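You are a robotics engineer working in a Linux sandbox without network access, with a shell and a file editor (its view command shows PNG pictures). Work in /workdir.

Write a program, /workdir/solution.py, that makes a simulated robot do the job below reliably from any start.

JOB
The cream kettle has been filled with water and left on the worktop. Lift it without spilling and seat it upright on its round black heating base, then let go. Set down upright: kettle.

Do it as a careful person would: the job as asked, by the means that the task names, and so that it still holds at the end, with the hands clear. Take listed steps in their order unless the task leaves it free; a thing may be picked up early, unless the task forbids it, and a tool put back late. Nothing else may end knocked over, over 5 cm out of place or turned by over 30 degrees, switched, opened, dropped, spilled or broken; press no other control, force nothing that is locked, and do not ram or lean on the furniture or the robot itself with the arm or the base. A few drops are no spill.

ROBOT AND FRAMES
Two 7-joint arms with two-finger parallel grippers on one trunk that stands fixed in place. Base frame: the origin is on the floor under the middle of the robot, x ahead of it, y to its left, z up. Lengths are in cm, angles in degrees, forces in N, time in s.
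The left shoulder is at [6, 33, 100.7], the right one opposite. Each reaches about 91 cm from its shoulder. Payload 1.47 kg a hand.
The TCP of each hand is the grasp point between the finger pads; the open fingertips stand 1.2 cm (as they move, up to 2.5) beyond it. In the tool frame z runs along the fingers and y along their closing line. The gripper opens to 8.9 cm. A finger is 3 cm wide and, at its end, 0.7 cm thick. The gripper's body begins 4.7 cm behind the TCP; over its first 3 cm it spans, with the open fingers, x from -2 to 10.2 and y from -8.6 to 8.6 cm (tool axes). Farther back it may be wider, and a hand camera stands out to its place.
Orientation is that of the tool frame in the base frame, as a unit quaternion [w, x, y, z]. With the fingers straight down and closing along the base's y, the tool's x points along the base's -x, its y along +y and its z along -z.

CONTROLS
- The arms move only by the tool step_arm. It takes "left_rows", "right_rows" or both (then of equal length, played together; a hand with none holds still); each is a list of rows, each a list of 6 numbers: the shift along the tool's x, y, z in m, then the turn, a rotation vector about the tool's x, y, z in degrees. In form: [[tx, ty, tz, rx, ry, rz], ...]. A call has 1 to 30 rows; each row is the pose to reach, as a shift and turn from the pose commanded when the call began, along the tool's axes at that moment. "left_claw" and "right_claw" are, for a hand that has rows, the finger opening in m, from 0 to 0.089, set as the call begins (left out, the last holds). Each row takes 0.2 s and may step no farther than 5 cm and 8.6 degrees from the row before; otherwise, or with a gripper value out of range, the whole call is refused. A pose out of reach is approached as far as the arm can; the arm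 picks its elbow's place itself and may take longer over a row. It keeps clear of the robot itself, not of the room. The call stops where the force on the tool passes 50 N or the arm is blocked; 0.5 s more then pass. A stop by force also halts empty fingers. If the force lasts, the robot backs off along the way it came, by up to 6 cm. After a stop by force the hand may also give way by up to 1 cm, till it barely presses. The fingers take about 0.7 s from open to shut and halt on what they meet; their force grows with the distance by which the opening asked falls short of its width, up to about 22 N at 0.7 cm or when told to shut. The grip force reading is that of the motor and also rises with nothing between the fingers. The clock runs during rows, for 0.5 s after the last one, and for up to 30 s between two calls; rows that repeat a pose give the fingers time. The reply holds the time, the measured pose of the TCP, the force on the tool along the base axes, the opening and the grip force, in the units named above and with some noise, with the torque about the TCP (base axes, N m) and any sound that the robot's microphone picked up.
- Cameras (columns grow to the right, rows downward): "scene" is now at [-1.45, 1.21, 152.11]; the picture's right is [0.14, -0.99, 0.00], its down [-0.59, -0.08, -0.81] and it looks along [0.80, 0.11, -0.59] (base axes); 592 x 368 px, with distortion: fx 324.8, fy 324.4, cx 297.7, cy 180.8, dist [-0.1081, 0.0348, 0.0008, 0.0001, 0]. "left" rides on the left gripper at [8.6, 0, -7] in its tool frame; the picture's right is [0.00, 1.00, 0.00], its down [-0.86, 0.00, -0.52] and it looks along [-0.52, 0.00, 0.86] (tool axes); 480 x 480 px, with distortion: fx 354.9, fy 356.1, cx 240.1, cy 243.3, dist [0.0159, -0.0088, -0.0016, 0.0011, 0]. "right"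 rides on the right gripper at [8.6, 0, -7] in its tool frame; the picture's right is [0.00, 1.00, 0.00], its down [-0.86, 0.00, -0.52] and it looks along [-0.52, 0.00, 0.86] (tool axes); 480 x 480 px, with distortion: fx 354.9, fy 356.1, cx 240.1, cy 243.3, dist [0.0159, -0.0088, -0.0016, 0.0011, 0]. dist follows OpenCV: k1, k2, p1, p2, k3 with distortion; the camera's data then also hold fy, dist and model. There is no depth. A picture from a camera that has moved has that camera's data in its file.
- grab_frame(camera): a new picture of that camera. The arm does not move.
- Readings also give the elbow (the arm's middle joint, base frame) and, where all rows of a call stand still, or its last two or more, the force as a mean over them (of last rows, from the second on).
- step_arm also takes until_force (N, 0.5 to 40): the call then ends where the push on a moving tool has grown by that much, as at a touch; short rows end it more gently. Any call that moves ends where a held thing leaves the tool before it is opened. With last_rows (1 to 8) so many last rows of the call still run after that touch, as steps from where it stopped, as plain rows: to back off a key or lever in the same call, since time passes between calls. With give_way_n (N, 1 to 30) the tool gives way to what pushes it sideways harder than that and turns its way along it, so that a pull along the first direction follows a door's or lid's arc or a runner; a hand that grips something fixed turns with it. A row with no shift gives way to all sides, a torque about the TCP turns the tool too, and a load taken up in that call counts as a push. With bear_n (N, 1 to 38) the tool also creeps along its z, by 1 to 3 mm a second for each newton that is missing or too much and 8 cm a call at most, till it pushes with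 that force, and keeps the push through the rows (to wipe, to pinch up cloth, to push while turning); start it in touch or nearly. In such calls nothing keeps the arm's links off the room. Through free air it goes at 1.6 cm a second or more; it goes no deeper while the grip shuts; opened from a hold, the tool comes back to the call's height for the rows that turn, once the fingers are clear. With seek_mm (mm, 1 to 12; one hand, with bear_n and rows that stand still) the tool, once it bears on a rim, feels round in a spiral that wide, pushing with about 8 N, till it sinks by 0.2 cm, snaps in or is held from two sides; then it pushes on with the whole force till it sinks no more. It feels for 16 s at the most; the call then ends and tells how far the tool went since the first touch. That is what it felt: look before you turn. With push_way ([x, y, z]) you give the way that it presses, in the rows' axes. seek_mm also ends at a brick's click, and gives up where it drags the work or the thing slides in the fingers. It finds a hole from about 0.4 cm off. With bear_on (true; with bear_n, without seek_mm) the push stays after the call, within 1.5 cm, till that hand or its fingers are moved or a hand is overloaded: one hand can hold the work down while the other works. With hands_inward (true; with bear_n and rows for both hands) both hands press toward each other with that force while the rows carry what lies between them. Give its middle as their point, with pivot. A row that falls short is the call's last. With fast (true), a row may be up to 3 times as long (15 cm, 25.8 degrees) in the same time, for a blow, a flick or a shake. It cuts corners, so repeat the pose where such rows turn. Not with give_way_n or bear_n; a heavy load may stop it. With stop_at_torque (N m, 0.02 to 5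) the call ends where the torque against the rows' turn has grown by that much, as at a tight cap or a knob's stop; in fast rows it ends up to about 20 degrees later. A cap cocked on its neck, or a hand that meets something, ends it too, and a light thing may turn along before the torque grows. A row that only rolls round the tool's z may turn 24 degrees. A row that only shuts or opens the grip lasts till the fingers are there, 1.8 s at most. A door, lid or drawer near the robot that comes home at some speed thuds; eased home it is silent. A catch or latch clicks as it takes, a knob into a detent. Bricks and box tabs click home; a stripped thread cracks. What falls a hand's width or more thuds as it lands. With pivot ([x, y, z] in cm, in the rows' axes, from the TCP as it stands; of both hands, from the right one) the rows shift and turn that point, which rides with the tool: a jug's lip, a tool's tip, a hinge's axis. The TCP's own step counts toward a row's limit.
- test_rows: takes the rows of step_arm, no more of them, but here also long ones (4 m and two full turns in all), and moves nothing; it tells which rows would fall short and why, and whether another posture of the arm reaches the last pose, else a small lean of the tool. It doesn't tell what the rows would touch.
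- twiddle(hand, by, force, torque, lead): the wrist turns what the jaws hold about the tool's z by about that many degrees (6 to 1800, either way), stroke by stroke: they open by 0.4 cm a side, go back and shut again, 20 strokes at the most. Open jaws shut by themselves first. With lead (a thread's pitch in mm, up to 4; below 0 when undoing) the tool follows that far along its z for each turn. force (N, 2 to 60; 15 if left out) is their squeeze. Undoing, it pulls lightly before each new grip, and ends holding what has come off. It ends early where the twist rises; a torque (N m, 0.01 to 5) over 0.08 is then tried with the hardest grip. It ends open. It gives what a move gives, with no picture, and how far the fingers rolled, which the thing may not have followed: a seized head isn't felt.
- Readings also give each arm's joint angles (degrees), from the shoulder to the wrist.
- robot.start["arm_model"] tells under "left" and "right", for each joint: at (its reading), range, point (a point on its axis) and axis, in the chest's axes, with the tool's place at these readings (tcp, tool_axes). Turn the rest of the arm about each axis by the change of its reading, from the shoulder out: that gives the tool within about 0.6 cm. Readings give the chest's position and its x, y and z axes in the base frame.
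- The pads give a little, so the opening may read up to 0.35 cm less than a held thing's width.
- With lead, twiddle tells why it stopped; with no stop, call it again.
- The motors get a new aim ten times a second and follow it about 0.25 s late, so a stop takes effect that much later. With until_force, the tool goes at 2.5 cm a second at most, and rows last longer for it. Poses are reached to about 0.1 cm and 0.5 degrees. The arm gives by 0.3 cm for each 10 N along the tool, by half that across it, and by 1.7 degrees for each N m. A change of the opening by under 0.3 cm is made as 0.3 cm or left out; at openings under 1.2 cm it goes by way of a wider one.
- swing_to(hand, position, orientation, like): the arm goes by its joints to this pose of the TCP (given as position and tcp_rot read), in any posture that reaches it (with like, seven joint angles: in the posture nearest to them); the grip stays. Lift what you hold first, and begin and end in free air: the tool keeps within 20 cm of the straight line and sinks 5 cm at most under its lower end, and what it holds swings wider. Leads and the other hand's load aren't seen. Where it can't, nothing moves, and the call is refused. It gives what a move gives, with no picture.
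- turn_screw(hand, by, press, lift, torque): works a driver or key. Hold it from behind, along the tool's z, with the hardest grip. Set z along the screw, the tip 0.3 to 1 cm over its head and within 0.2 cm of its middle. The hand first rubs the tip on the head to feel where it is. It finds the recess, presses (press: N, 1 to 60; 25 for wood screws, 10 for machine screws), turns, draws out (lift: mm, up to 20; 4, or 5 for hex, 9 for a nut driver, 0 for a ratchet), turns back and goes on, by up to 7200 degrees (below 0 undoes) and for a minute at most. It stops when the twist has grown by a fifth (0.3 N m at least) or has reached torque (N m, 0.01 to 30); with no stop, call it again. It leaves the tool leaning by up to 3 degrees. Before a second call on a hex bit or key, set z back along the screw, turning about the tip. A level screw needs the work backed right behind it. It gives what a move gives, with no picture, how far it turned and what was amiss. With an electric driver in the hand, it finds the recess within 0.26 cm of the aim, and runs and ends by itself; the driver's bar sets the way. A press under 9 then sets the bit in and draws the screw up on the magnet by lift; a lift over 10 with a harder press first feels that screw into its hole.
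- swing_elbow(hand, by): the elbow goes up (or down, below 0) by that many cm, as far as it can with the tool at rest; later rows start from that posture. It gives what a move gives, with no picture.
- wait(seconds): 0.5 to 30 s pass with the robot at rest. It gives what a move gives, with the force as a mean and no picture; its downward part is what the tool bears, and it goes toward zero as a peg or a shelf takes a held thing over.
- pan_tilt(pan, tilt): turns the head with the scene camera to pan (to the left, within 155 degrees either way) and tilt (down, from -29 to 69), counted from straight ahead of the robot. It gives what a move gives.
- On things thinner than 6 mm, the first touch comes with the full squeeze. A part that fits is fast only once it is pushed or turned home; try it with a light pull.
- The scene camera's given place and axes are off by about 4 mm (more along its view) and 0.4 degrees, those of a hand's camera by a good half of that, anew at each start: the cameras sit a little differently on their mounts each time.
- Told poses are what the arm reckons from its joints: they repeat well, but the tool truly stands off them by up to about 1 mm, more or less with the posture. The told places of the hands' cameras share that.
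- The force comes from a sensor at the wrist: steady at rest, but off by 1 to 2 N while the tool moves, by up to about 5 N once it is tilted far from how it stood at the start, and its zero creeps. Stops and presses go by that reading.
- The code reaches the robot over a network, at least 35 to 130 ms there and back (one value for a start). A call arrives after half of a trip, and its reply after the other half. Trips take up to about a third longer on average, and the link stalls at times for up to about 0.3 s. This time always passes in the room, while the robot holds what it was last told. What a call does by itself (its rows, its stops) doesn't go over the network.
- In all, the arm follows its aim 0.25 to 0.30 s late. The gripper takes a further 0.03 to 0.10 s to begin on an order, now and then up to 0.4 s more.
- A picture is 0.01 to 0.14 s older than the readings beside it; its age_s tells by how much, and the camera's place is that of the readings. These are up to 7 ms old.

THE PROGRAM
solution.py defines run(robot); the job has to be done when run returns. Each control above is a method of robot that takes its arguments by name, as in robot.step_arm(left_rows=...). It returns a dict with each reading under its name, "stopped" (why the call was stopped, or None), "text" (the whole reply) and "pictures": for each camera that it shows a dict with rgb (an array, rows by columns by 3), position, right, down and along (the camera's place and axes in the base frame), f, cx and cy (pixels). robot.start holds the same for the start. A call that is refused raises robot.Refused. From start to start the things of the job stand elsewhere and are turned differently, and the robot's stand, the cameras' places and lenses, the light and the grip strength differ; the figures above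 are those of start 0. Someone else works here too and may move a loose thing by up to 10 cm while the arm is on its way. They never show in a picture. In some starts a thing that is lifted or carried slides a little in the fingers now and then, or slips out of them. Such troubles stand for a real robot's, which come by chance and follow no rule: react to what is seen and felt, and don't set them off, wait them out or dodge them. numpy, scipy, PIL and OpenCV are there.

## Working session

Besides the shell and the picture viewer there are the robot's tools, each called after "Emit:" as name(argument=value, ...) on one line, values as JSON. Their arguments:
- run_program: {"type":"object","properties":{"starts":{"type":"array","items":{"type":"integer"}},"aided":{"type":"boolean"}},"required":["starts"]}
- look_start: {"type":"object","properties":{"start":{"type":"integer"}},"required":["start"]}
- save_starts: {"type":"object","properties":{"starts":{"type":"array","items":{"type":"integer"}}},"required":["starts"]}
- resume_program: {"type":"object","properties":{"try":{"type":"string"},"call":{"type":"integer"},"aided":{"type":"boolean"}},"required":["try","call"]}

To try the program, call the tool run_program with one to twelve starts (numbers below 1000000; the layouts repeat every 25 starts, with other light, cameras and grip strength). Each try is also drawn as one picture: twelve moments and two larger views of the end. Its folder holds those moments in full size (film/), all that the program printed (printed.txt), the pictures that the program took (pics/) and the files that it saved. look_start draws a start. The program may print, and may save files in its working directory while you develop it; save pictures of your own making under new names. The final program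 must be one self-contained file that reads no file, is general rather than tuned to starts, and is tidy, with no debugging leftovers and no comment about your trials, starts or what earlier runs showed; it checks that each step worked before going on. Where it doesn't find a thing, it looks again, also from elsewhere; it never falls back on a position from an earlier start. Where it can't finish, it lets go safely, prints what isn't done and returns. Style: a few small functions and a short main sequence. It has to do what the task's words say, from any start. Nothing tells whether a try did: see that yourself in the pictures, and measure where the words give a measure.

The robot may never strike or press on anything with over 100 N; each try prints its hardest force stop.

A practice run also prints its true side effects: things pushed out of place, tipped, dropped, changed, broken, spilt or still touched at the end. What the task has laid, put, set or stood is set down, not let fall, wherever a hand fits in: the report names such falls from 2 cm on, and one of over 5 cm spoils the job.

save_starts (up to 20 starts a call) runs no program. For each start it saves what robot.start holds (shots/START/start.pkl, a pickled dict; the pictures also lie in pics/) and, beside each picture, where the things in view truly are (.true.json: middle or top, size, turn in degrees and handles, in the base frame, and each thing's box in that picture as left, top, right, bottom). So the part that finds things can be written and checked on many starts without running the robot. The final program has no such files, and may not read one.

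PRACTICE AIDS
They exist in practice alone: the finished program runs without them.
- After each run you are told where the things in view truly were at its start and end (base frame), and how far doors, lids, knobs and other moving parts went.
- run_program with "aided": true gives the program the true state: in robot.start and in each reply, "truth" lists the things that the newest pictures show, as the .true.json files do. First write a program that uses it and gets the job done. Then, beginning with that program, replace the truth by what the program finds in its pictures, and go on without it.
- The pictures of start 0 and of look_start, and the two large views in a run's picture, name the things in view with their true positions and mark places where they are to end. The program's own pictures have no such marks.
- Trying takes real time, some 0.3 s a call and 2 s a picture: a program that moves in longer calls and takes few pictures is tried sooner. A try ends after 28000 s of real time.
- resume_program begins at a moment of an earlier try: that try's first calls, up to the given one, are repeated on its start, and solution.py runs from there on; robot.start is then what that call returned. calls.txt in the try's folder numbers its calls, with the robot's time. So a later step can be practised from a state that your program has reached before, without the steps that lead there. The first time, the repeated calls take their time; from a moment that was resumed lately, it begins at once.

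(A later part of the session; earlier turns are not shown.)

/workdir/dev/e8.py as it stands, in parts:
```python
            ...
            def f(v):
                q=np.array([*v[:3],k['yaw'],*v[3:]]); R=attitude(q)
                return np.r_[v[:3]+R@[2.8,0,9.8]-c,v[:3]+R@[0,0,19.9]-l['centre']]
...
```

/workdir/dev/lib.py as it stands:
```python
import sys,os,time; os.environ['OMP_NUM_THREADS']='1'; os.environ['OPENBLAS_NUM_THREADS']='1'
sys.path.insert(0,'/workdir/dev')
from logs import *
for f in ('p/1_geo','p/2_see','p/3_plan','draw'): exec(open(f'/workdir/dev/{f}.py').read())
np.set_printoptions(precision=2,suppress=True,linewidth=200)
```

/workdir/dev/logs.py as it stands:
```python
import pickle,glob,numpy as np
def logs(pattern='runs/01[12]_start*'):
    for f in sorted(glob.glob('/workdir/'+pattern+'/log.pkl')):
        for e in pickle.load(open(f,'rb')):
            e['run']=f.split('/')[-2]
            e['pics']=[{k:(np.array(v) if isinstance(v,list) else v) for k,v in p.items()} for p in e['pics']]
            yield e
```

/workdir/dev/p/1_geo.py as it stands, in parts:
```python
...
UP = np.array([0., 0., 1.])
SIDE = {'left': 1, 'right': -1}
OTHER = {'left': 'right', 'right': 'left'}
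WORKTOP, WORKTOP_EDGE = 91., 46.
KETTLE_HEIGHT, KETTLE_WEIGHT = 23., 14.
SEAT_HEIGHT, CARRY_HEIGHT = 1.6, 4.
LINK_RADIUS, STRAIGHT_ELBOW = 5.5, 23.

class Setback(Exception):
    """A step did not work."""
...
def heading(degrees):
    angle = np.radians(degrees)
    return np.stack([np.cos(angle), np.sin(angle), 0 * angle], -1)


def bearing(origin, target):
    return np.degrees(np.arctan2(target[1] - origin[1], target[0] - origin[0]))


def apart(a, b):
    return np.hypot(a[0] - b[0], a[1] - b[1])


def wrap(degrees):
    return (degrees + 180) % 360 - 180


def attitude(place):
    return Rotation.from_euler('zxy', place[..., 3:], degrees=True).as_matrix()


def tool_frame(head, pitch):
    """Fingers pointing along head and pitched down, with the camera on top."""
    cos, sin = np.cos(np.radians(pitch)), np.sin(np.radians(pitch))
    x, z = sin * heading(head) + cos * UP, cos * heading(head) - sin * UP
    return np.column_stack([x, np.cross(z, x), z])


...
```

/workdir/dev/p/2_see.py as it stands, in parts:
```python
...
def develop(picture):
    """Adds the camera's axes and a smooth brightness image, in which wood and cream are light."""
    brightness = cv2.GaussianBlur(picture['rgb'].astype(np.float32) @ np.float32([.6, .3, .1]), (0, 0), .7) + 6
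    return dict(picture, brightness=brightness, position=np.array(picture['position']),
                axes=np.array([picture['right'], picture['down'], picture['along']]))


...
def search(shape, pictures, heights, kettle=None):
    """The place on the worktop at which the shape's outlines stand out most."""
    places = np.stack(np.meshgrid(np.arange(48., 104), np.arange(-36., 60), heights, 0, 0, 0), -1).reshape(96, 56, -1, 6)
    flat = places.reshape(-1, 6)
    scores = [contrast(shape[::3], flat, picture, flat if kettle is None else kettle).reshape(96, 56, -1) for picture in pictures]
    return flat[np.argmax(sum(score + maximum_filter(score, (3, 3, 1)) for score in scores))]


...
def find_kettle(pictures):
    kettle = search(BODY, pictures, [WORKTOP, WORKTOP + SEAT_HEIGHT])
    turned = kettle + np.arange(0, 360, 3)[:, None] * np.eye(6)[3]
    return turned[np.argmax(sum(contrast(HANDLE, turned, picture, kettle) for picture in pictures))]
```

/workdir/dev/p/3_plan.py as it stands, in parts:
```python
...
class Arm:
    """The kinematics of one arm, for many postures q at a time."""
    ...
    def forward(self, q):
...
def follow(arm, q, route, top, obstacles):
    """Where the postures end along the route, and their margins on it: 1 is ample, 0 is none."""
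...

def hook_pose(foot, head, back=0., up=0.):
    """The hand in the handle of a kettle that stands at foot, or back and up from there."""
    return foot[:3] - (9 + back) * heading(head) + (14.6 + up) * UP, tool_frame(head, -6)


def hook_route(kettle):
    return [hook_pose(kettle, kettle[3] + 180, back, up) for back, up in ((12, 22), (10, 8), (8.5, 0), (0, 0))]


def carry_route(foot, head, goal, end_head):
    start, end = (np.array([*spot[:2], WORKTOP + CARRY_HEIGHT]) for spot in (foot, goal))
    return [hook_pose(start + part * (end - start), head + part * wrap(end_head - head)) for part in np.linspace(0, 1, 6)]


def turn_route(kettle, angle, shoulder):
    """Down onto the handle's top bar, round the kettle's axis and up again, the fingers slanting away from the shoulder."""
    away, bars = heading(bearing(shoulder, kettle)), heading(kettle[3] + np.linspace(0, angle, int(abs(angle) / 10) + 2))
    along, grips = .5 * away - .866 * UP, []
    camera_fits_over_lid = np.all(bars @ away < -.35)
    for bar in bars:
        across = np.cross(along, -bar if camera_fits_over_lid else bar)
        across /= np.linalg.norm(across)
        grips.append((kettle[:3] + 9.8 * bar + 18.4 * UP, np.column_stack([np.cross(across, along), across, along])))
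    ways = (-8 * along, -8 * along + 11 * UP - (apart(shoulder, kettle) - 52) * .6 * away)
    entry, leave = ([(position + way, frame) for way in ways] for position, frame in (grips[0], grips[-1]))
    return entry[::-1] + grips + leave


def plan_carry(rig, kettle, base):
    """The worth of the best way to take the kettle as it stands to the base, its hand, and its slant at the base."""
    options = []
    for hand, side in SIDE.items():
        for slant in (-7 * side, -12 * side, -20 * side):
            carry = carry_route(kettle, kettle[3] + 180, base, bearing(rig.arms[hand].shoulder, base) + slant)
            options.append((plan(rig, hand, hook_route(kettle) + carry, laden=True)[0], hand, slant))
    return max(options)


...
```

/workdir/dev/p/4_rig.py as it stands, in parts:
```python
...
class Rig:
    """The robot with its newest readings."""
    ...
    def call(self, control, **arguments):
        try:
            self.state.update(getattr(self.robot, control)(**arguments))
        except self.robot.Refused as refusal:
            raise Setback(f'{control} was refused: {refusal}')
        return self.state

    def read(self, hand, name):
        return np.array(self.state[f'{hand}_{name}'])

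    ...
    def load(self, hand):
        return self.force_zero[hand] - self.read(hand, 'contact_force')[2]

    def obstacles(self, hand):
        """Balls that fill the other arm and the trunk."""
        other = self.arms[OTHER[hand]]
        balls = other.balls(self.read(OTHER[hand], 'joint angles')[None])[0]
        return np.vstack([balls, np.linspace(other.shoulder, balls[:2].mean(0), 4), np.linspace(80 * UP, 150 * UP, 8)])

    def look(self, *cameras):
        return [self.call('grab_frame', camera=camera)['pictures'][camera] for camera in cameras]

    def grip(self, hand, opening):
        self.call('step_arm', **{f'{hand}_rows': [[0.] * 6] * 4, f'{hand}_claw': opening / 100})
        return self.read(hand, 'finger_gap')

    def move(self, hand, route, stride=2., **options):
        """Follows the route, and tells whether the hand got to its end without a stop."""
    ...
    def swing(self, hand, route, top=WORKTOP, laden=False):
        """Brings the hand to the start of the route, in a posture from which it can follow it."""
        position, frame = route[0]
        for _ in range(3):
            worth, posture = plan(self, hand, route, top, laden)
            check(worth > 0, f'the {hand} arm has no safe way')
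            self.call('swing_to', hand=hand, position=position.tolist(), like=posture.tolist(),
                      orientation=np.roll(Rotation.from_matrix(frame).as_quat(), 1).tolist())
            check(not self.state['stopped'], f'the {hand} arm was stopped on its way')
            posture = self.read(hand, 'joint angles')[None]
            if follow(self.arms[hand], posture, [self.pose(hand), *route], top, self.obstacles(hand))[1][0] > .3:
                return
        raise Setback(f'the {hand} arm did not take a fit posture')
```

```bash
cd /workdir; grep -v before runs/015_start8/printed.txt | sed -e "s/, 'base.*//" -e 's/q=\[[^]]*\]//' | cut -c1-220 | head -36
```

```text
TEST -0.8 0 0
in t=21.9 right p=[ 60.79   8.1  105.63] z=[-0.072  0.992  0.106] F=[0.2, 0.0, 0.0] T=[-0.01, -0.05, 0.01] gap=5.98  
   along -9.824182165378762
shut t=23.6 right p=[ 60.68   8.31 105.64] z=[-0.074  0.992  0.106] F=[0.2, 2.9, 0.0] T=[-0.03, -0.04, 0.03] gap=2.48  
   shut {'kettle': [60.1, 17.7, 91.0, -86.0, 0.0, 0.0]
lifted t=25.5 right p=[ 60.76   8.02 109.2 ] z=[-0.07   0.995  0.076] F=[0.3, 0.2, -13.9] T=[-0.92, -0.11, 0.03] gap=2.28  
   lifted {'kettle': [60.2, 14.1, 93.0, -86.0, -11.4, -0.0]
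   rel 6.1 0.12 -16.18
TEST 0.8 0 0
in t=42.6 right p=[ 60.91   8.45 105.58] z=[-0.064  0.993  0.104] F=[0.1, -0.1, 0.1] T=[-0.03, -0.06, 0.0] gap=5.98  stop=stopped in row 8 (right hand): the force on the tool changed by as much as was asked; the com
   along -8.568158760967247
shut t=44.5 right p=[ 60.92   8.44 105.57] z=[-0.064  0.993  0.104] F=[-0.6, -0.3, 0.5] T=[-0.23, 0.01, -0.17] gap=1.19  
   shut {'kettle': [60.4, 17.1, 91.0, -86.0, 0.0, 0.0]
lifted t=46.4 right p=[ 60.89   8.43 109.33] z=[-0.064  0.993  0.096] F=[0.5, 0.4, -13.7] T=[-0.93, -0.17, -0.01] gap=1.22  
   lifted {'kettle': [60.4, 16.7, 94.4, -86.0, -1.8, -0.6]
   rel 8.27 -0.1 -14.92
TEST 1.5 0 0
in t=61.8 right p=[ 60.87   8.56 105.6 ] z=[-0.072  0.992  0.108] F=[0.1, -0.3, 0.1] T=[-0.03, -0.06, 0.01] gap=5.95  stop=stopped in row 4 (right hand): the force on the tool changed by as much as was asked; the co
   along -8.655149266540864
shut t=63.6 right p=[ 60.89   8.54 105.59] z=[-0.07   0.992  0.108] F=[1.2, -0.1, 0.3] T=[-0.16, 0.0, -0.2] gap=1.19  
   shut {'kettle': [60.3, 17.2, 91.0, -86.0, 0.0, 0.0]
lifted t=66.3 right p=[ 60.87   8.58 109.68] z=[-0.07   0.992  0.102] F=[0.1, 0.0, -13.8] T=[-1.03, -0.14, -0.01] gap=1.22  
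   lifted {'kettle': [60.1, 17.0, 94.7, -86.0, -1.2, 0.5]
   rel 8.43 0.17 -14.96
TEST 0 0.8 0
in t=83.8 right p=[ 60.06   8.33 105.64] z=[-0.07   0.992  0.106] F=[0.3, 0.1, 0.1] T=[-0.02, -0.05, 0.03] gap=5.98  
   along -8.931330483081073
shut t=85.6 right p=[ 60.07   8.39 105.63] z=[-0.07   0.992  0.104] F=[-0.9, 2.5, 0.1] T=[-0.03, -0.05, 0.06] gap=1.36  
   shut {'kettle': [60.0, 17.2, 91.0, -89.0, 0.0, 0.0]
lifted t=87.7 right p=[ 60.08   8.23 109.34] z=[-0.068  0.993  0.098] F=[0.2, 0.2, -13.8] T=[-1.02, -0.07, 0.0] gap=1.22  
   lifted {'kettle': [60.0, 16.5, 94.3, -88.0, -1.7, -0.0]
   rel 8.25 -0.5 -15.03
TEST 0 0 0.6
in t=103.9 right p=[ 60.39   8.03 106.12] z=[-0.033  0.995  0.097] F=[-0.1, -0.1, 0.2] T=[-0.04, -0.06, -0.03] gap=6.05  
   along -8.973764439743155
shut t=105.9 right p=[ 60.41   8.01 105.92] z=[-0.035  0.995  0.093] F=[-0.9, 1.3, -1.2] T=[-0.23, -0.03, 0.05] gap=1.33  
```

```bash
cd /workdir; cat > /tmp/a.py <<'EOF'
import sys; sys.path.insert(0,'/workdir/dev')
from lib import *
st=pickle.load(open('shots/0/start.pkl','rb')); a=Arm(st,'right')
print(a.points,a.axes,a.limits,a.tcp,a.frame,sep='\n')
for q4 in (15,20,23,26,30,35,45,60):
    q=np.array([[0,60,0,q4,150,20,-130.]]); t,f,p,ax=a.forward(q); print(q4,np.linalg.norm(p[0,4]-a.shoulder),np.linalg.norm(p[0,4]-p[0,1]),(p[0,4]-t[0])@f[0],(p[0,6]-t[0])@f[0])
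EOF
python /tmp/a.py; cat dev/sweep.py
```

```text
[[  5.99 -33.   100.69]
 [  5.99 -33.   100.69]
 [  0.5  -37.57 129.11]
 [  4.26 -34.13 130.38]
 [ 25.09 -14.87 151.08]
 [ 25.09 -14.87 151.08]
 [ 30.64  -9.73 141.35]]
[[ 0.    0.    1.  ]
 [-0.64  0.77  0.  ]
 [-0.19 -0.16  0.97]
 [-0.67  0.74 -0.01]
 [ 0.68  0.62  0.4 ]
 [-0.68  0.74  0.  ]
 [-0.   -0.   -1.  ]]
[[-175.  175.]
 [-116.  118.]
 [-175.  175.]
 [  -3.  181.]
 [-175.  175.]
 [ -95.  178.]
 [-175.  175.]]
[ 30.57  -9.75 126.37]
[[-1. -0. -0.]
 [-0.  1. -0.]
 [ 0. -0. -1.]]
15 64.72676428675864 64.72676428675864 [  4.89  -5.82 -24.68] [  0.     0.   -14.98]
20 64.85964405195575 64.85964405195575 [  4.89  -5.82 -24.68] [  0.     0.   -14.98]
23 64.88052051607049 64.88052051607049 [  4.89  -5.82 -24.68] [  0.     0.   -14.98]
26 64.85723429823814 64.85723429823814 [  4.89  -5.82 -24.68] [  0.     0.   -14.98]
30 64.75752109910295 64.75752109910295 [  4.89  -5.82 -24.68] [  0.     0.   -14.98]
35 64.52271677827878 64.52271677827878 [  4.89  -5.82 -24.68] [  0.     0.   -14.98]
45 63.68790306411682 63.68790306411682 [  4.89  -5.82 -24.68] [  0.     0.   -14.98]
60 61.53660798582731 61.53660798582731 [  4.89  -5.82 -24.68] [  0.     0.   -14.98]
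import pickle,time,sys
for f in ('1_geo','3_plan'): exec(open(f'/workdir/dev/p/{f}.py').read())
st=pickle.load(open('/workdir/shots/12/start.pkl','rb'))
class Rig:
    def __init__(s,st):
        s.arms={h:Arm(st,h) for h in SIDE}; s.q={h:np.array(st[h+'_joint angles']) for h in SIDE}
    chance=np.random.default_rng(0)
    def read(s,h,n): return s.q[h]
    def obstacles(s,h):
        o=s.arms[OTHER[h]]; b=o.balls(s.q[OTHER[h]][None])[0]
        return np.vstack([b,np.linspace(o.shoulder,b[:2].mean(0),4),np.linspace([0,0,80],[0,0,150],8)])
def watch_pose(h): return np.array([40,10+48*SIDE[h],128.]),tool_frame(-51*SIDE[h],8)
def ready(st):
    rig=Rig(st)
    for h in SIDE:
        p=np.array(st[h+'_position']); R=Rotation.from_quat(np.roll(st[h+'_tcp_rot'],-1)).as_matrix()
        rig.q[h]=follow(rig.arms[h],rig.q[h][None],[(p,R),(np.array([min(p[0],32),p[1],130]),R)],91,rig.obstacles(h))[0][0]
    for h in SIDE:
        w,q=plan(rig,h,[watch_pose(h)]); rig.q[h]=q
        if __name__=='__main__': print(h,round(w,2),q.round(),end=' | ')
    return rig
if __name__=='__main__':
    for s in range(20):
        ready(pickle.load(open(f'/workdir/shots/{s}/start.pkl','rb'))); print()
    exec(open('/workdir/dev/plan.py').read().split('def shoulder_load')[1].join(['def shoulder_load','']))
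    a=Arm(st,'right'); q=np.random.default_rng(1).uniform([-100,30,-120,10,-170,-60,-170],[100,80,120,50,170,130,170],(8,7))
    print(a.strain(q).round(1),shoulder_load(a,q)[0].round(1))
```

```bash
cd /workdir; python - <<'EOF'
s=open('dev/p/1_geo.py').read()
s=s.replace("SEAT_HEIGHT, CARRY_HEIGHT = 1.6, 4.\n","SEAT_HEIGHT, SEAT_PLAY = 1.6, .8\nHOOK_RADIUS, HOOK_HEIGHT = 8.6, 15.\n")
open('dev/p/1_geo.py','w').write(s)

s=open('dev/p/3_plan.py').read()
a=s.index('def hook_pose'); b=s.index('def turn_route')
s=s[:a]+'''def hook_pose(foot, head, back=0., up=0.):
    """The hand in the handle of a kettle that stands at foot, or back and up from there."""
    return foot[:3] - (HOOK_RADIUS + back) * heading(head) + (HOOK_HEIGHT + up) * UP, tool_frame(head, -6)


def hook_route(kettle):
    return [hook_pose(kettle, kettle[3] + 180, back, up) for back, up in ((12, 21), (10, 8), (9, 0), (0, 0))]


def carry_route(kettle, base, shoulder, slant):
    """Low over the worktop, then higher to pass over the base's cord, and with the last pose down over the base."""
    away = bearing(shoulder, base)
    start, hover, goal = (np.array([*spot[:2], WORKTOP]) for spot in (kettle, base[:3] - 6 * heading(away), base[:3] - .6 * heading(away)))
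    turn = wrap(away + slant - kettle[3] - 180)
    route = [hook_pose(start + part * (hover - start), kettle[3] + 180 + part * turn, up=up)
             for part, up in zip(np.linspace(0, 1, 6), (4, 4, 5, 7, 8, 8))]
    return route + [hook_pose(goal, away + slant, up=3.5)]


'''+s[b:]
s=s.replace("carry = carry_route(kettle, kettle[3] + 180, base, bearing(rig.arms[hand].shoulder, base) + slant)","carry = carry_route(kettle, base, rig.arms[hand].shoulder, slant)")
open('dev/p/3_plan.py','w').write(s)

s=open('dev/p/4_rig.py').read()
s=s.replace('''    def look(self, *cameras):
        return [self.call('grab_frame', camera=camera)['pictures'][camera] for camera in cameras]
''','''    def margin(self, hand, route, top=WORKTOP):
        """The margin with which the arm can follow the route from its present posture."""
        posture = self.read(hand, 'joint angles')[None]
        return follow(self.arms[hand], posture, [self.pose(hand), *route], top, self.obstacles(hand))[1][0]

    def look(self, *cameras):
        return [develop(self.call('grab_frame', camera=camera)['pictures'][camera]) for camera in cameras]
''')
a=s.index("            self.call('swing_to'")
s=s[:a]+'''            try:
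                self.call('swing_to', hand=hand, position=position.tolist(), like=posture.tolist(),
                          orientation=np.roll(Rotation.from_matrix(frame).as_quat(), 1).tolist())
            except Setback:
                check(self.margin(hand, route[:1], WORKTOP + KETTLE_HEIGHT) > 0, f'the {hand} arm has no safe way')
                self.move(hand, route[:1], 4)
            check(not self.state['stopped'], f'the {hand} arm was stopped on its way')
            if self.margin(hand, route, top) > .25:
                return
        raise Setback(f'the {hand} arm did not take a fit posture')


'''
open('dev/p/4_rig.py','w').write(s)
EOF
cat > dev/p/5_job.py <<'EOF'
# The job

def rise(rig, hand):
    position, shoulder = rig.pose(hand)[0], rig.arms[hand].shoulder
    rig.shift(hand, np.array([*.2 * (shoulder - position)[:2], 130 - position[2]]), 3)


def locate(rig, base=None):
    """The standing kettle and the base as all three cameras show them; a base that is given may be out of sight."""
    pictures = rig.look('scene', 'left', 'right')
    kettle = find_kettle(pictures)
    guess = search(BASE, pictures, [WORKTOP], kettle) if base is None else base
    on_worktop = kettle[2] == WORKTOP
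    kettle, guess, support = fit(pictures, kettle, guess, [3, 3, .1, 15, .5, .5] if on_worktop else [3, 3, .6, 15, 3, 3])
    check(support[0] > .6, 'the kettle is not in sight')
    check(base is not None or support[1] > .55 and (not on_worktop or apart(kettle, guess) > 12), 'the base is not in sight')
    return kettle, guess


def survey(rig):
    """Finds kettle and base with the hands at the sides of the worktop, and from other places if that fails."""
    for x, y, z, pan in ((40, 48, 128, 8), (48, 42, 134, 0), (42, 34, 134, 16)):
        poses = {hand: (np.array([x, 10. + y * side, z]), tool_frame(-(y + 3) * side, z - 120)) for hand, side in SIDE.items()}
        astray = [hand for hand in SIDE if np.linalg.norm(rig.pose(hand)[0] - poses[hand][0]) > 1]
        for hand in astray:
            rise(rig, hand)
        for hand in astray:
            rig.swing(hand, [poses[hand]])
        rig.call('pan_tilt', pan=pan, tilt=38)
        try:
            return locate(rig)
        except Setback as setback:
            print(f'Looking again: {setback}.')
    raise Setback('the kettle and its base were not found')


def confirm(rig, kettle, base):
    """The kettle's place as seen from close by."""
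    now = locate(rig, base)[0]
    check(apart(now, kettle) < 2 and abs(wrap(now[3] - kettle[3])) < 8, 'the kettle has moved')
    return now


def is_seated(kettle, base):
    return apart(kettle, base) < SEAT_PLAY and 1 < kettle[2] - WORKTOP < 3 and np.hypot(*kettle[4:]) < 6


def set_down(rig, hand):
    """Lowers the hand till it no longer bears the kettle."""
    if rig.load(hand) > 9:
        rig.shift(hand, -9 * UP, .3, until_force=float(rig.load(hand) - 4))
    for _ in range(6):
        if rig.load(hand) < 3:
            break
        rig.shift(hand, -.05 * rig.load(hand) * UP)


def let_go(rig, hand):
    set_down(rig, hand)
    rig.grip(hand, 6)
    rig.shift(hand, -9 * rig.pose(hand)[1][:, 2])


def turn_handle(rig, kettle, base):
    """Turns the standing kettle by the top bar of its handle."""
    hand, angle = plan_turn(rig, kettle, base)
    route = turn_route(kettle, angle, rig.arms[hand].shoulder)
    rig.swing(hand, route, WORKTOP + 20)
    check(rig.move(hand, route[1:2], **{f'{hand}_claw': .06}), 'the hand was stopped over the kettle')
    shift = confirm(rig, kettle, base)[:3] - kettle[:3]
    route = [(position + shift, frame) for position, frame in route]
    rig.force_zero[hand] = rig.read(hand, 'contact_force')[2]
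    try:
        check(rig.move(hand, route[1:3], 1, until_force=5), 'the fingers touched something over the handle')
        check(1.8 < rig.grip(hand, 0) < 3.5, 'the fingers missed the handle')
        check(rig.move(hand, route[3:-2], 1.5), 'the kettle could not be turned')
    finally:
        let_go(rig, hand)


def hook(rig, hand, kettle):
    """Feels for the handle with the palm and shuts the fingers behind it."""
    head = kettle[3] + 180
    check(rig.move(hand, [hook_pose(kettle, head, back) for back in (9, 2)], 1, until_force=3), 'the fingers touched something')
    check(not rig.move(hand, [hook_pose(kettle, head, -1.5)], .2, until_force=3), 'the handle was not felt')
    rig.shift(hand, -.2 * heading(head))
    check(.7 < rig.grip(hand, 0) < 1.6, 'the fingers did not shut behind the handle')


def holds_kettle(rig, hand):
    return rig.load(hand) > .6 * KETTLE_WEIGHT and .7 < rig.read(hand, 'finger_gap') < 1.6


def watch_base(rig, hand, base):
    """The hanging kettle and the base, as the free hand sees them from close by."""
    watcher, (position, frame) = OTHER[hand], rig.pose(hand)
    head = bearing([0, 0], frame[:, 2])
    kettle = np.array([*position + HOOK_RADIUS * heading(head) - HOOK_HEIGHT * UP, head + 180, 0, 0])
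    for swerve, height in ((25, 118), (10, 124), (35, 124)):
        side = bearing(base, rig.arms[watcher].shoulder) - swerve * SIDE[watcher]
        pose = np.array([*base[:2], height]) + 38 * heading(side), tool_frame(side + 180, height - 113)
        if rig.margin(watcher, [pose]) > 0:
            check(rig.move(watcher, [pose], 4), 'the free hand was stopped')
        pictures = rig.look(watcher, 'scene')
        *places, support = fit(pictures, kettle, search(BASE, pictures, [WORKTOP], kettle), [1, 1, .4, 5, 2, 2])
        if min(support) > .55:
            return places
    raise Setback('the kettle and its base were not seen together')


def shortfall(rig, hand, by):
    """What the arm's reach takes away from a shift of the hand."""
    position, frame = rig.pose(hand)
    outward = heading(bearing(rig.arms[hand].shoulder, position))
    for short in np.arange(0, 3, .15):
        if rig.margin(hand, [(position + by - short * outward, frame)]) > .25:
            return short * outward
    raise Setback('the base is out of reach')


def carry(rig, hand, route, base):
    """Brings the kettle just over the base, or else back to where it stood."""
    for leg, pose in enumerate(route[:-1]):
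        try:
            check(rig.move(hand, [pose], 2 if leg else .7), 'the carrying hand was stopped')
            check(holds_kettle(rig, hand), 'the kettle does not hang fast')
            if leg == len(route) - 2:
                kettle, base = watch_base(rig, hand, base)
                way = base[:3] + 3.5 * UP - kettle[:3]
                check(rig.shift(hand, way - shortfall(rig, hand, way), 1), 'the hand was stopped over the base')
        except Setback:
            if rig.load(hand) > .5 * KETTLE_WEIGHT:
                rig.move(hand, route[leg::-1])
            raise


def seat(rig, hand):
    """Sets the kettle down, and moves it over till it stands in the middle of the base."""
    for _ in range(3):
        set_down(rig, hand)
        kettle, base = locate(rig)
        if is_seated(kettle, base):
            return
        way, lift = (base - kettle)[:3] * [1, 1, 0], 1.5 * UP
        if np.linalg.norm(shortfall(rig, hand, way + lift)) > .3:
            rig.grip(hand, 5)
            rig.shift(hand, -3.4 * rig.pose(hand)[1][:, 2], 1)
            check(1.5 < rig.grip(hand, 0) < 3, 'the fingertips missed the handle')
            lift = .7 * UP
        rig.shift(hand, lift, .5)
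        rig.shift(hand, way - shortfall(rig, hand, way), .5)


def fetch(rig, hand, slant, kettle, base):
    """Takes the kettle by its handle to the base and leaves it there."""
    shoulder = rig.arms[hand].shoulder
    rig.swing(hand, hook_route(kettle) + carry_route(kettle, base, shoulder, slant), laden=True)
    kettle = confirm(rig, kettle, base)
    check(rig.move(hand, hook_route(kettle)[1:2], **{f'{hand}_claw': .06}), 'the hand was stopped behind the kettle')
    check(rig.move(hand, hook_route(kettle)[2:3], 1, until_force=5), 'the hand touched something behind the kettle')
    kettle = confirm(rig, kettle, base)
    rig.force_zero[hand] = rig.read(hand, 'contact_force')[2]
    try:
        hook(rig, hand, kettle)
        kettle[:2] = (rig.pose(hand)[0] - HOOK_RADIUS * heading(kettle[3]))[:2]
        carry(rig, hand, carry_route(kettle, base, shoulder, slant), base)
        seat(rig, hand)
    finally:
        let_go(rig, hand)
    rise(rig, hand)


def run(robot):
    rig, trouble = Rig(robot), 'it was not reached'
    for _ in range(8):
        try:
            kettle, base = survey(rig)
            if not is_seated(kettle, base):
                worth, hand, slant = plan_carry(rig, kettle, base)
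                if worth < .4:
                    turn_handle(rig, kettle, base)
                    continue
                fetch(rig, hand, slant, kettle, base)
                check(is_seated(*locate(rig)), 'the kettle is not in the middle of its base')
            print('Done: the kettle stands on its base.')
            return
        except Setback as setback:
            trouble = setback
            print(f'Setback: {trouble}.')
    print(f'Not done: the kettle is not seated on its base ({trouble}).')
EOF
cat > dev/debug.py <<'EOF'


import pickle,sys
def true_places(truth):
    d={x['name']:x for x in truth}; out={}
    if 'kettle' in d:
        from scipy.optimize import least_squares
        k=d['kettle']; l=d.get('kettle lid'); c=np.array(k['centre'])
        p=np.array([*(c-2.8*heading(k['yaw'])-9.8*UP),k['yaw'],0,0.])
        if l and k['tilt']>0:
            def f(v):
                q=np.array([*v[:3],k['yaw'],*v[3:]]); R=attitude(q)
                return np.r_[v[:3]+R@[2.8,0,9.8]-c,v[:3]+R@[0,0,19.9]-l['centre']]
            v=least_squares(f,[*p[:3],0,0]).x; p=np.array([*v[:3],k['yaw'],*v[3:]])
        elif l: p[:2]=(p[:2]+l['centre'][:2])/2
        out['kettle']=p
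    if 'kettle base' in d:
        b=d['kettle base']; out['base']=np.array([*b['centre'][:2],b['centre'][2]-1.1,0,0,0.]); out['btilt']=b['tilt']
    return out
LOG=[]; T={}; OUT=open('trace.txt','w')
def say(*a): print(*a,file=OUT,flush=True)
def r1(v): return np.round(np.array(v,float),1).tolist()
def callers(): 
    f=sys._getframe(2); n=[]
    while f and f.f_code.co_name!='run':
        if not f.f_code.co_name.startswith(('_','<')): n.append(f.f_code.co_name)
        f=f.f_back
    return '/'.join(n[::-1])
_call=Rig.call
def _c(self,control,**a):
    try: r=_call(self,control,**a)
    except Setback as e: say('REFUSED',e); raise
    if control=='grab_frame' and 'truth' in r: T.update(true_places(r['truth']))
    if control in('step_arm','swing_to'):
        h=a.get('hand') or ('left' if 'left_rows' in a else 'right'); p,R=self.pose(h)
        fk=self.arms[h].forward(self.read(h,'joint angles')[None])[0][0]-p
        say(f"{r['time']} {callers()} {h} p={r1(p)} hd={bearing([0,0],R[:,2]):.0f} F={r[h+'_contact_force']} load={self.load(h):.1f} gap={r[h+'_finger_gap']} q={np.round(r[h+'_joint angles']).astype(int).tolist()} fk={np.linalg.norm(fk):.2f}",(r['stopped'] or '')[:70])
    return r
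Rig.call=_c
_fit=fit
def fit(pictures,kettle,base,spread):
    k,b,s=_fit(pictures,kettle,base,spread); tag=callers()
    say('   SEE',tag,'k',r1(k),'b',r1(b[:3]),'sup',np.round(s,2).tolist(),'off',np.round((k-b)[:3],2).tolist())
    if T: say('   TRUE k',r1(T['kettle']),'b',r1(T['base'][:3]),'off',np.round((T['kettle']-T['base'])[:3],2).tolist())
    LOG.append(dict(tag=tag,cams=['scene' if p['rgb'].shape[1]>500 else 'hand' for p in pictures],pics=[{k:v for k,v in p.items() if k!='brightness'} for p in pictures],truth=dict(T),guess=(kettle.copy(),base.copy(),spread),found=(k.copy(),b.copy(),s)))
    return k,b,s
_plan_carry=plan_carry
def plan_carry(*a):
    r=_plan_carry(*a)
    if sys._getframe(1).f_code.co_name=='run' or 'plan_turn' not in callers(): say('   PLAN',r)
    return r
_plan_turn=plan_turn
def plan_turn(*a):
    r=_plan_turn(*a); say('   TURN',r); return r
_check=check
def check(c,m):
    if not c: say('   FAILED',m)
    _check(c,m)
_run=run
def run(robot):
    try: _run(robot)
    finally: pickle.dump(LOG,open('log.pkl','wb'))
EOF
cat > dev/build.sh <<'EOF'
cd /workdir; cat dev/p/[1-5]_*.py > solution.py; [ "$1" = debug ] && cat dev/debug.py >> solution.py; python -m py_compile solution.py; wc -l solution.py
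EOF
sh dev/build.sh debug
```

```text
673 solution.py
```

Emit:
run_program(starts=[10,2,0,1], aided=true)

```text
start 10: the program ran to its end; ended at 113 s after 59 calls; force stops 0; side effects: none; picture: runs/016_start10/film.png
truly, at the start (base frame, cm): kettle middle [59.3, 21.0, 100.8], turned -175.0 degrees; kettle base middle [98.2, 4.6, 92.1], turned 41.0 degrees; kettle lid middle [62.1, 21.2, 110.9], turned to -0.0 degrees (shut 0.0, open 82.0)
truly, at the end (base frame, cm): kettle middle [96.1, 6.2, 102.4], turned 151.0 degrees; kettle base middle [98.4, 4.6, 92.1], turned 41.0 degrees; kettle lid middle [98.5, 4.8, 112.5], turned to -0.0 degrees (shut 0.0, open 82.0); kettle base cord middle [96.7, 15.6, 97.1]
truly, parts that move: kettle lid turns from 0 (shut) to 82 (open) degrees: -0 at the start, -0 to -0 on the way, -0 at the end; kettle switch turns from 0 (shut) to 14 (open) degrees: -0 at the start, -0 to -0 on the way, 0 at the end
Done: the kettle stands on its base.

start 2: the program ran to its end; ended at 118 s after 60 calls; force stops 0; side effects: none; picture: runs/016_start2/film.png
truly, at the start (base frame, cm): kettle middle [65.6, 31.7, 100.8], turned 78.0 degrees; kettle base middle [98.2, -0.4, 92.1], turned 162.0 degrees; kettle lid middle [65.0, 28.9, 110.9], turned to -0.0 degrees (shut 0.0, open 82.0)
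truly, at the end (base frame, cm): kettle middle [95.2, 1.4, 102.7], turned 148.0 degrees; kettle base middle [98.4, -0.7, 92.1], turned 163.0 degrees; kettle lid middle [96.7, 0.2, 113.0], turned to -0.0 degrees (shut 0.0, open 82.0)
truly, parts that move: kettle lid turns from 0 (shut) to 82 (open) degrees: -0 at the start, -0 to -0 on the way, -0 at the end; kettle switch turns from 0 (shut) to 14 (open) degrees: -0 at the start, -0 to -0 on the way, 0 at the end
Done: the kettle stands on its base.

start 0: the program ran to its end; ended at 127 s after 65 calls; force stops 0; side effects: none; picture: runs/016_start0/film.png
truly, at the start (base frame, cm): kettle middle [62.5, 33.0, 100.8], turned -117.0 degrees; kettle base middle [98.8, 0.8, 92.1], turned -85.0 degrees
truly, at the end (base frame, cm): kettle middle [96.4, 2.6, 103.1], turned 146.0 degrees; kettle base middle [98.8, 0.8, 92.1], turned -85.0 degrees
truly, parts that move: kettle lid turns from 0 (shut) to 82 (open) degrees: -0 at the start, -0 to -0 on the way, -0 at the end; kettle switch turns from 0 (shut) to 14 (open) degrees: -0 at the start, -0 to -0 on the way, -0 at the end
Setback: the base is out of reach.
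Done: the kettle stands on its base.

start 1: the program ran to its end; ended at 106 s after 59 calls; force stops 0; side effects: none; picture: runs/016_start1/film.png
truly, at the start (base frame, cm): kettle middle [63.3, 28.6, 100.8], turned -67.0 degrees; kettle base middle [96.8, -6.2, 92.7], turned 141.0 degrees; kettle lid middle [62.3, 31.2, 110.9], turned to -0.0 degrees (shut 0.0, open 82.0); kettle switch middle [55.4, 22.6, 93.2], turned to -0.0 degrees (shut 0.0, open 14.0)
truly, at the end (base frame, cm): kettle middle [95.1, -8.8, 102.9], turned -145.0 degrees; kettle base middle [96.7, -6.1, 92.8], turned 142.0 degrees; folded tea towel middle [88.0, 23.0, 91.8], turned -84.0 degrees; kettle switch middle [87.3, -1.8, 96.1], turned to 0.0 degrees (shut 0.0, open 14.0); washing-up liquid middle [99.0, 38.0, 102.2], turned -75.0 degrees; kettle lid middle [97.8, -7.9, 113.0], turned to -0.0 degrees (shut 0.0, open 82.0); kettle base plug middle [107.8, 5.0, 107.0], turned -90.0 degrees
truly, parts that move: kettle lid turns from 0 (shut) to 82 (open) degrees: -0 at the start, -0 to -0 on the way, -0 at the end; kettle switch turns from 0 (shut) to 14 (open) degrees: -0 at the start, -0 to -0 on the way, 0 at the end
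Done: the kettle stands on its base.
```

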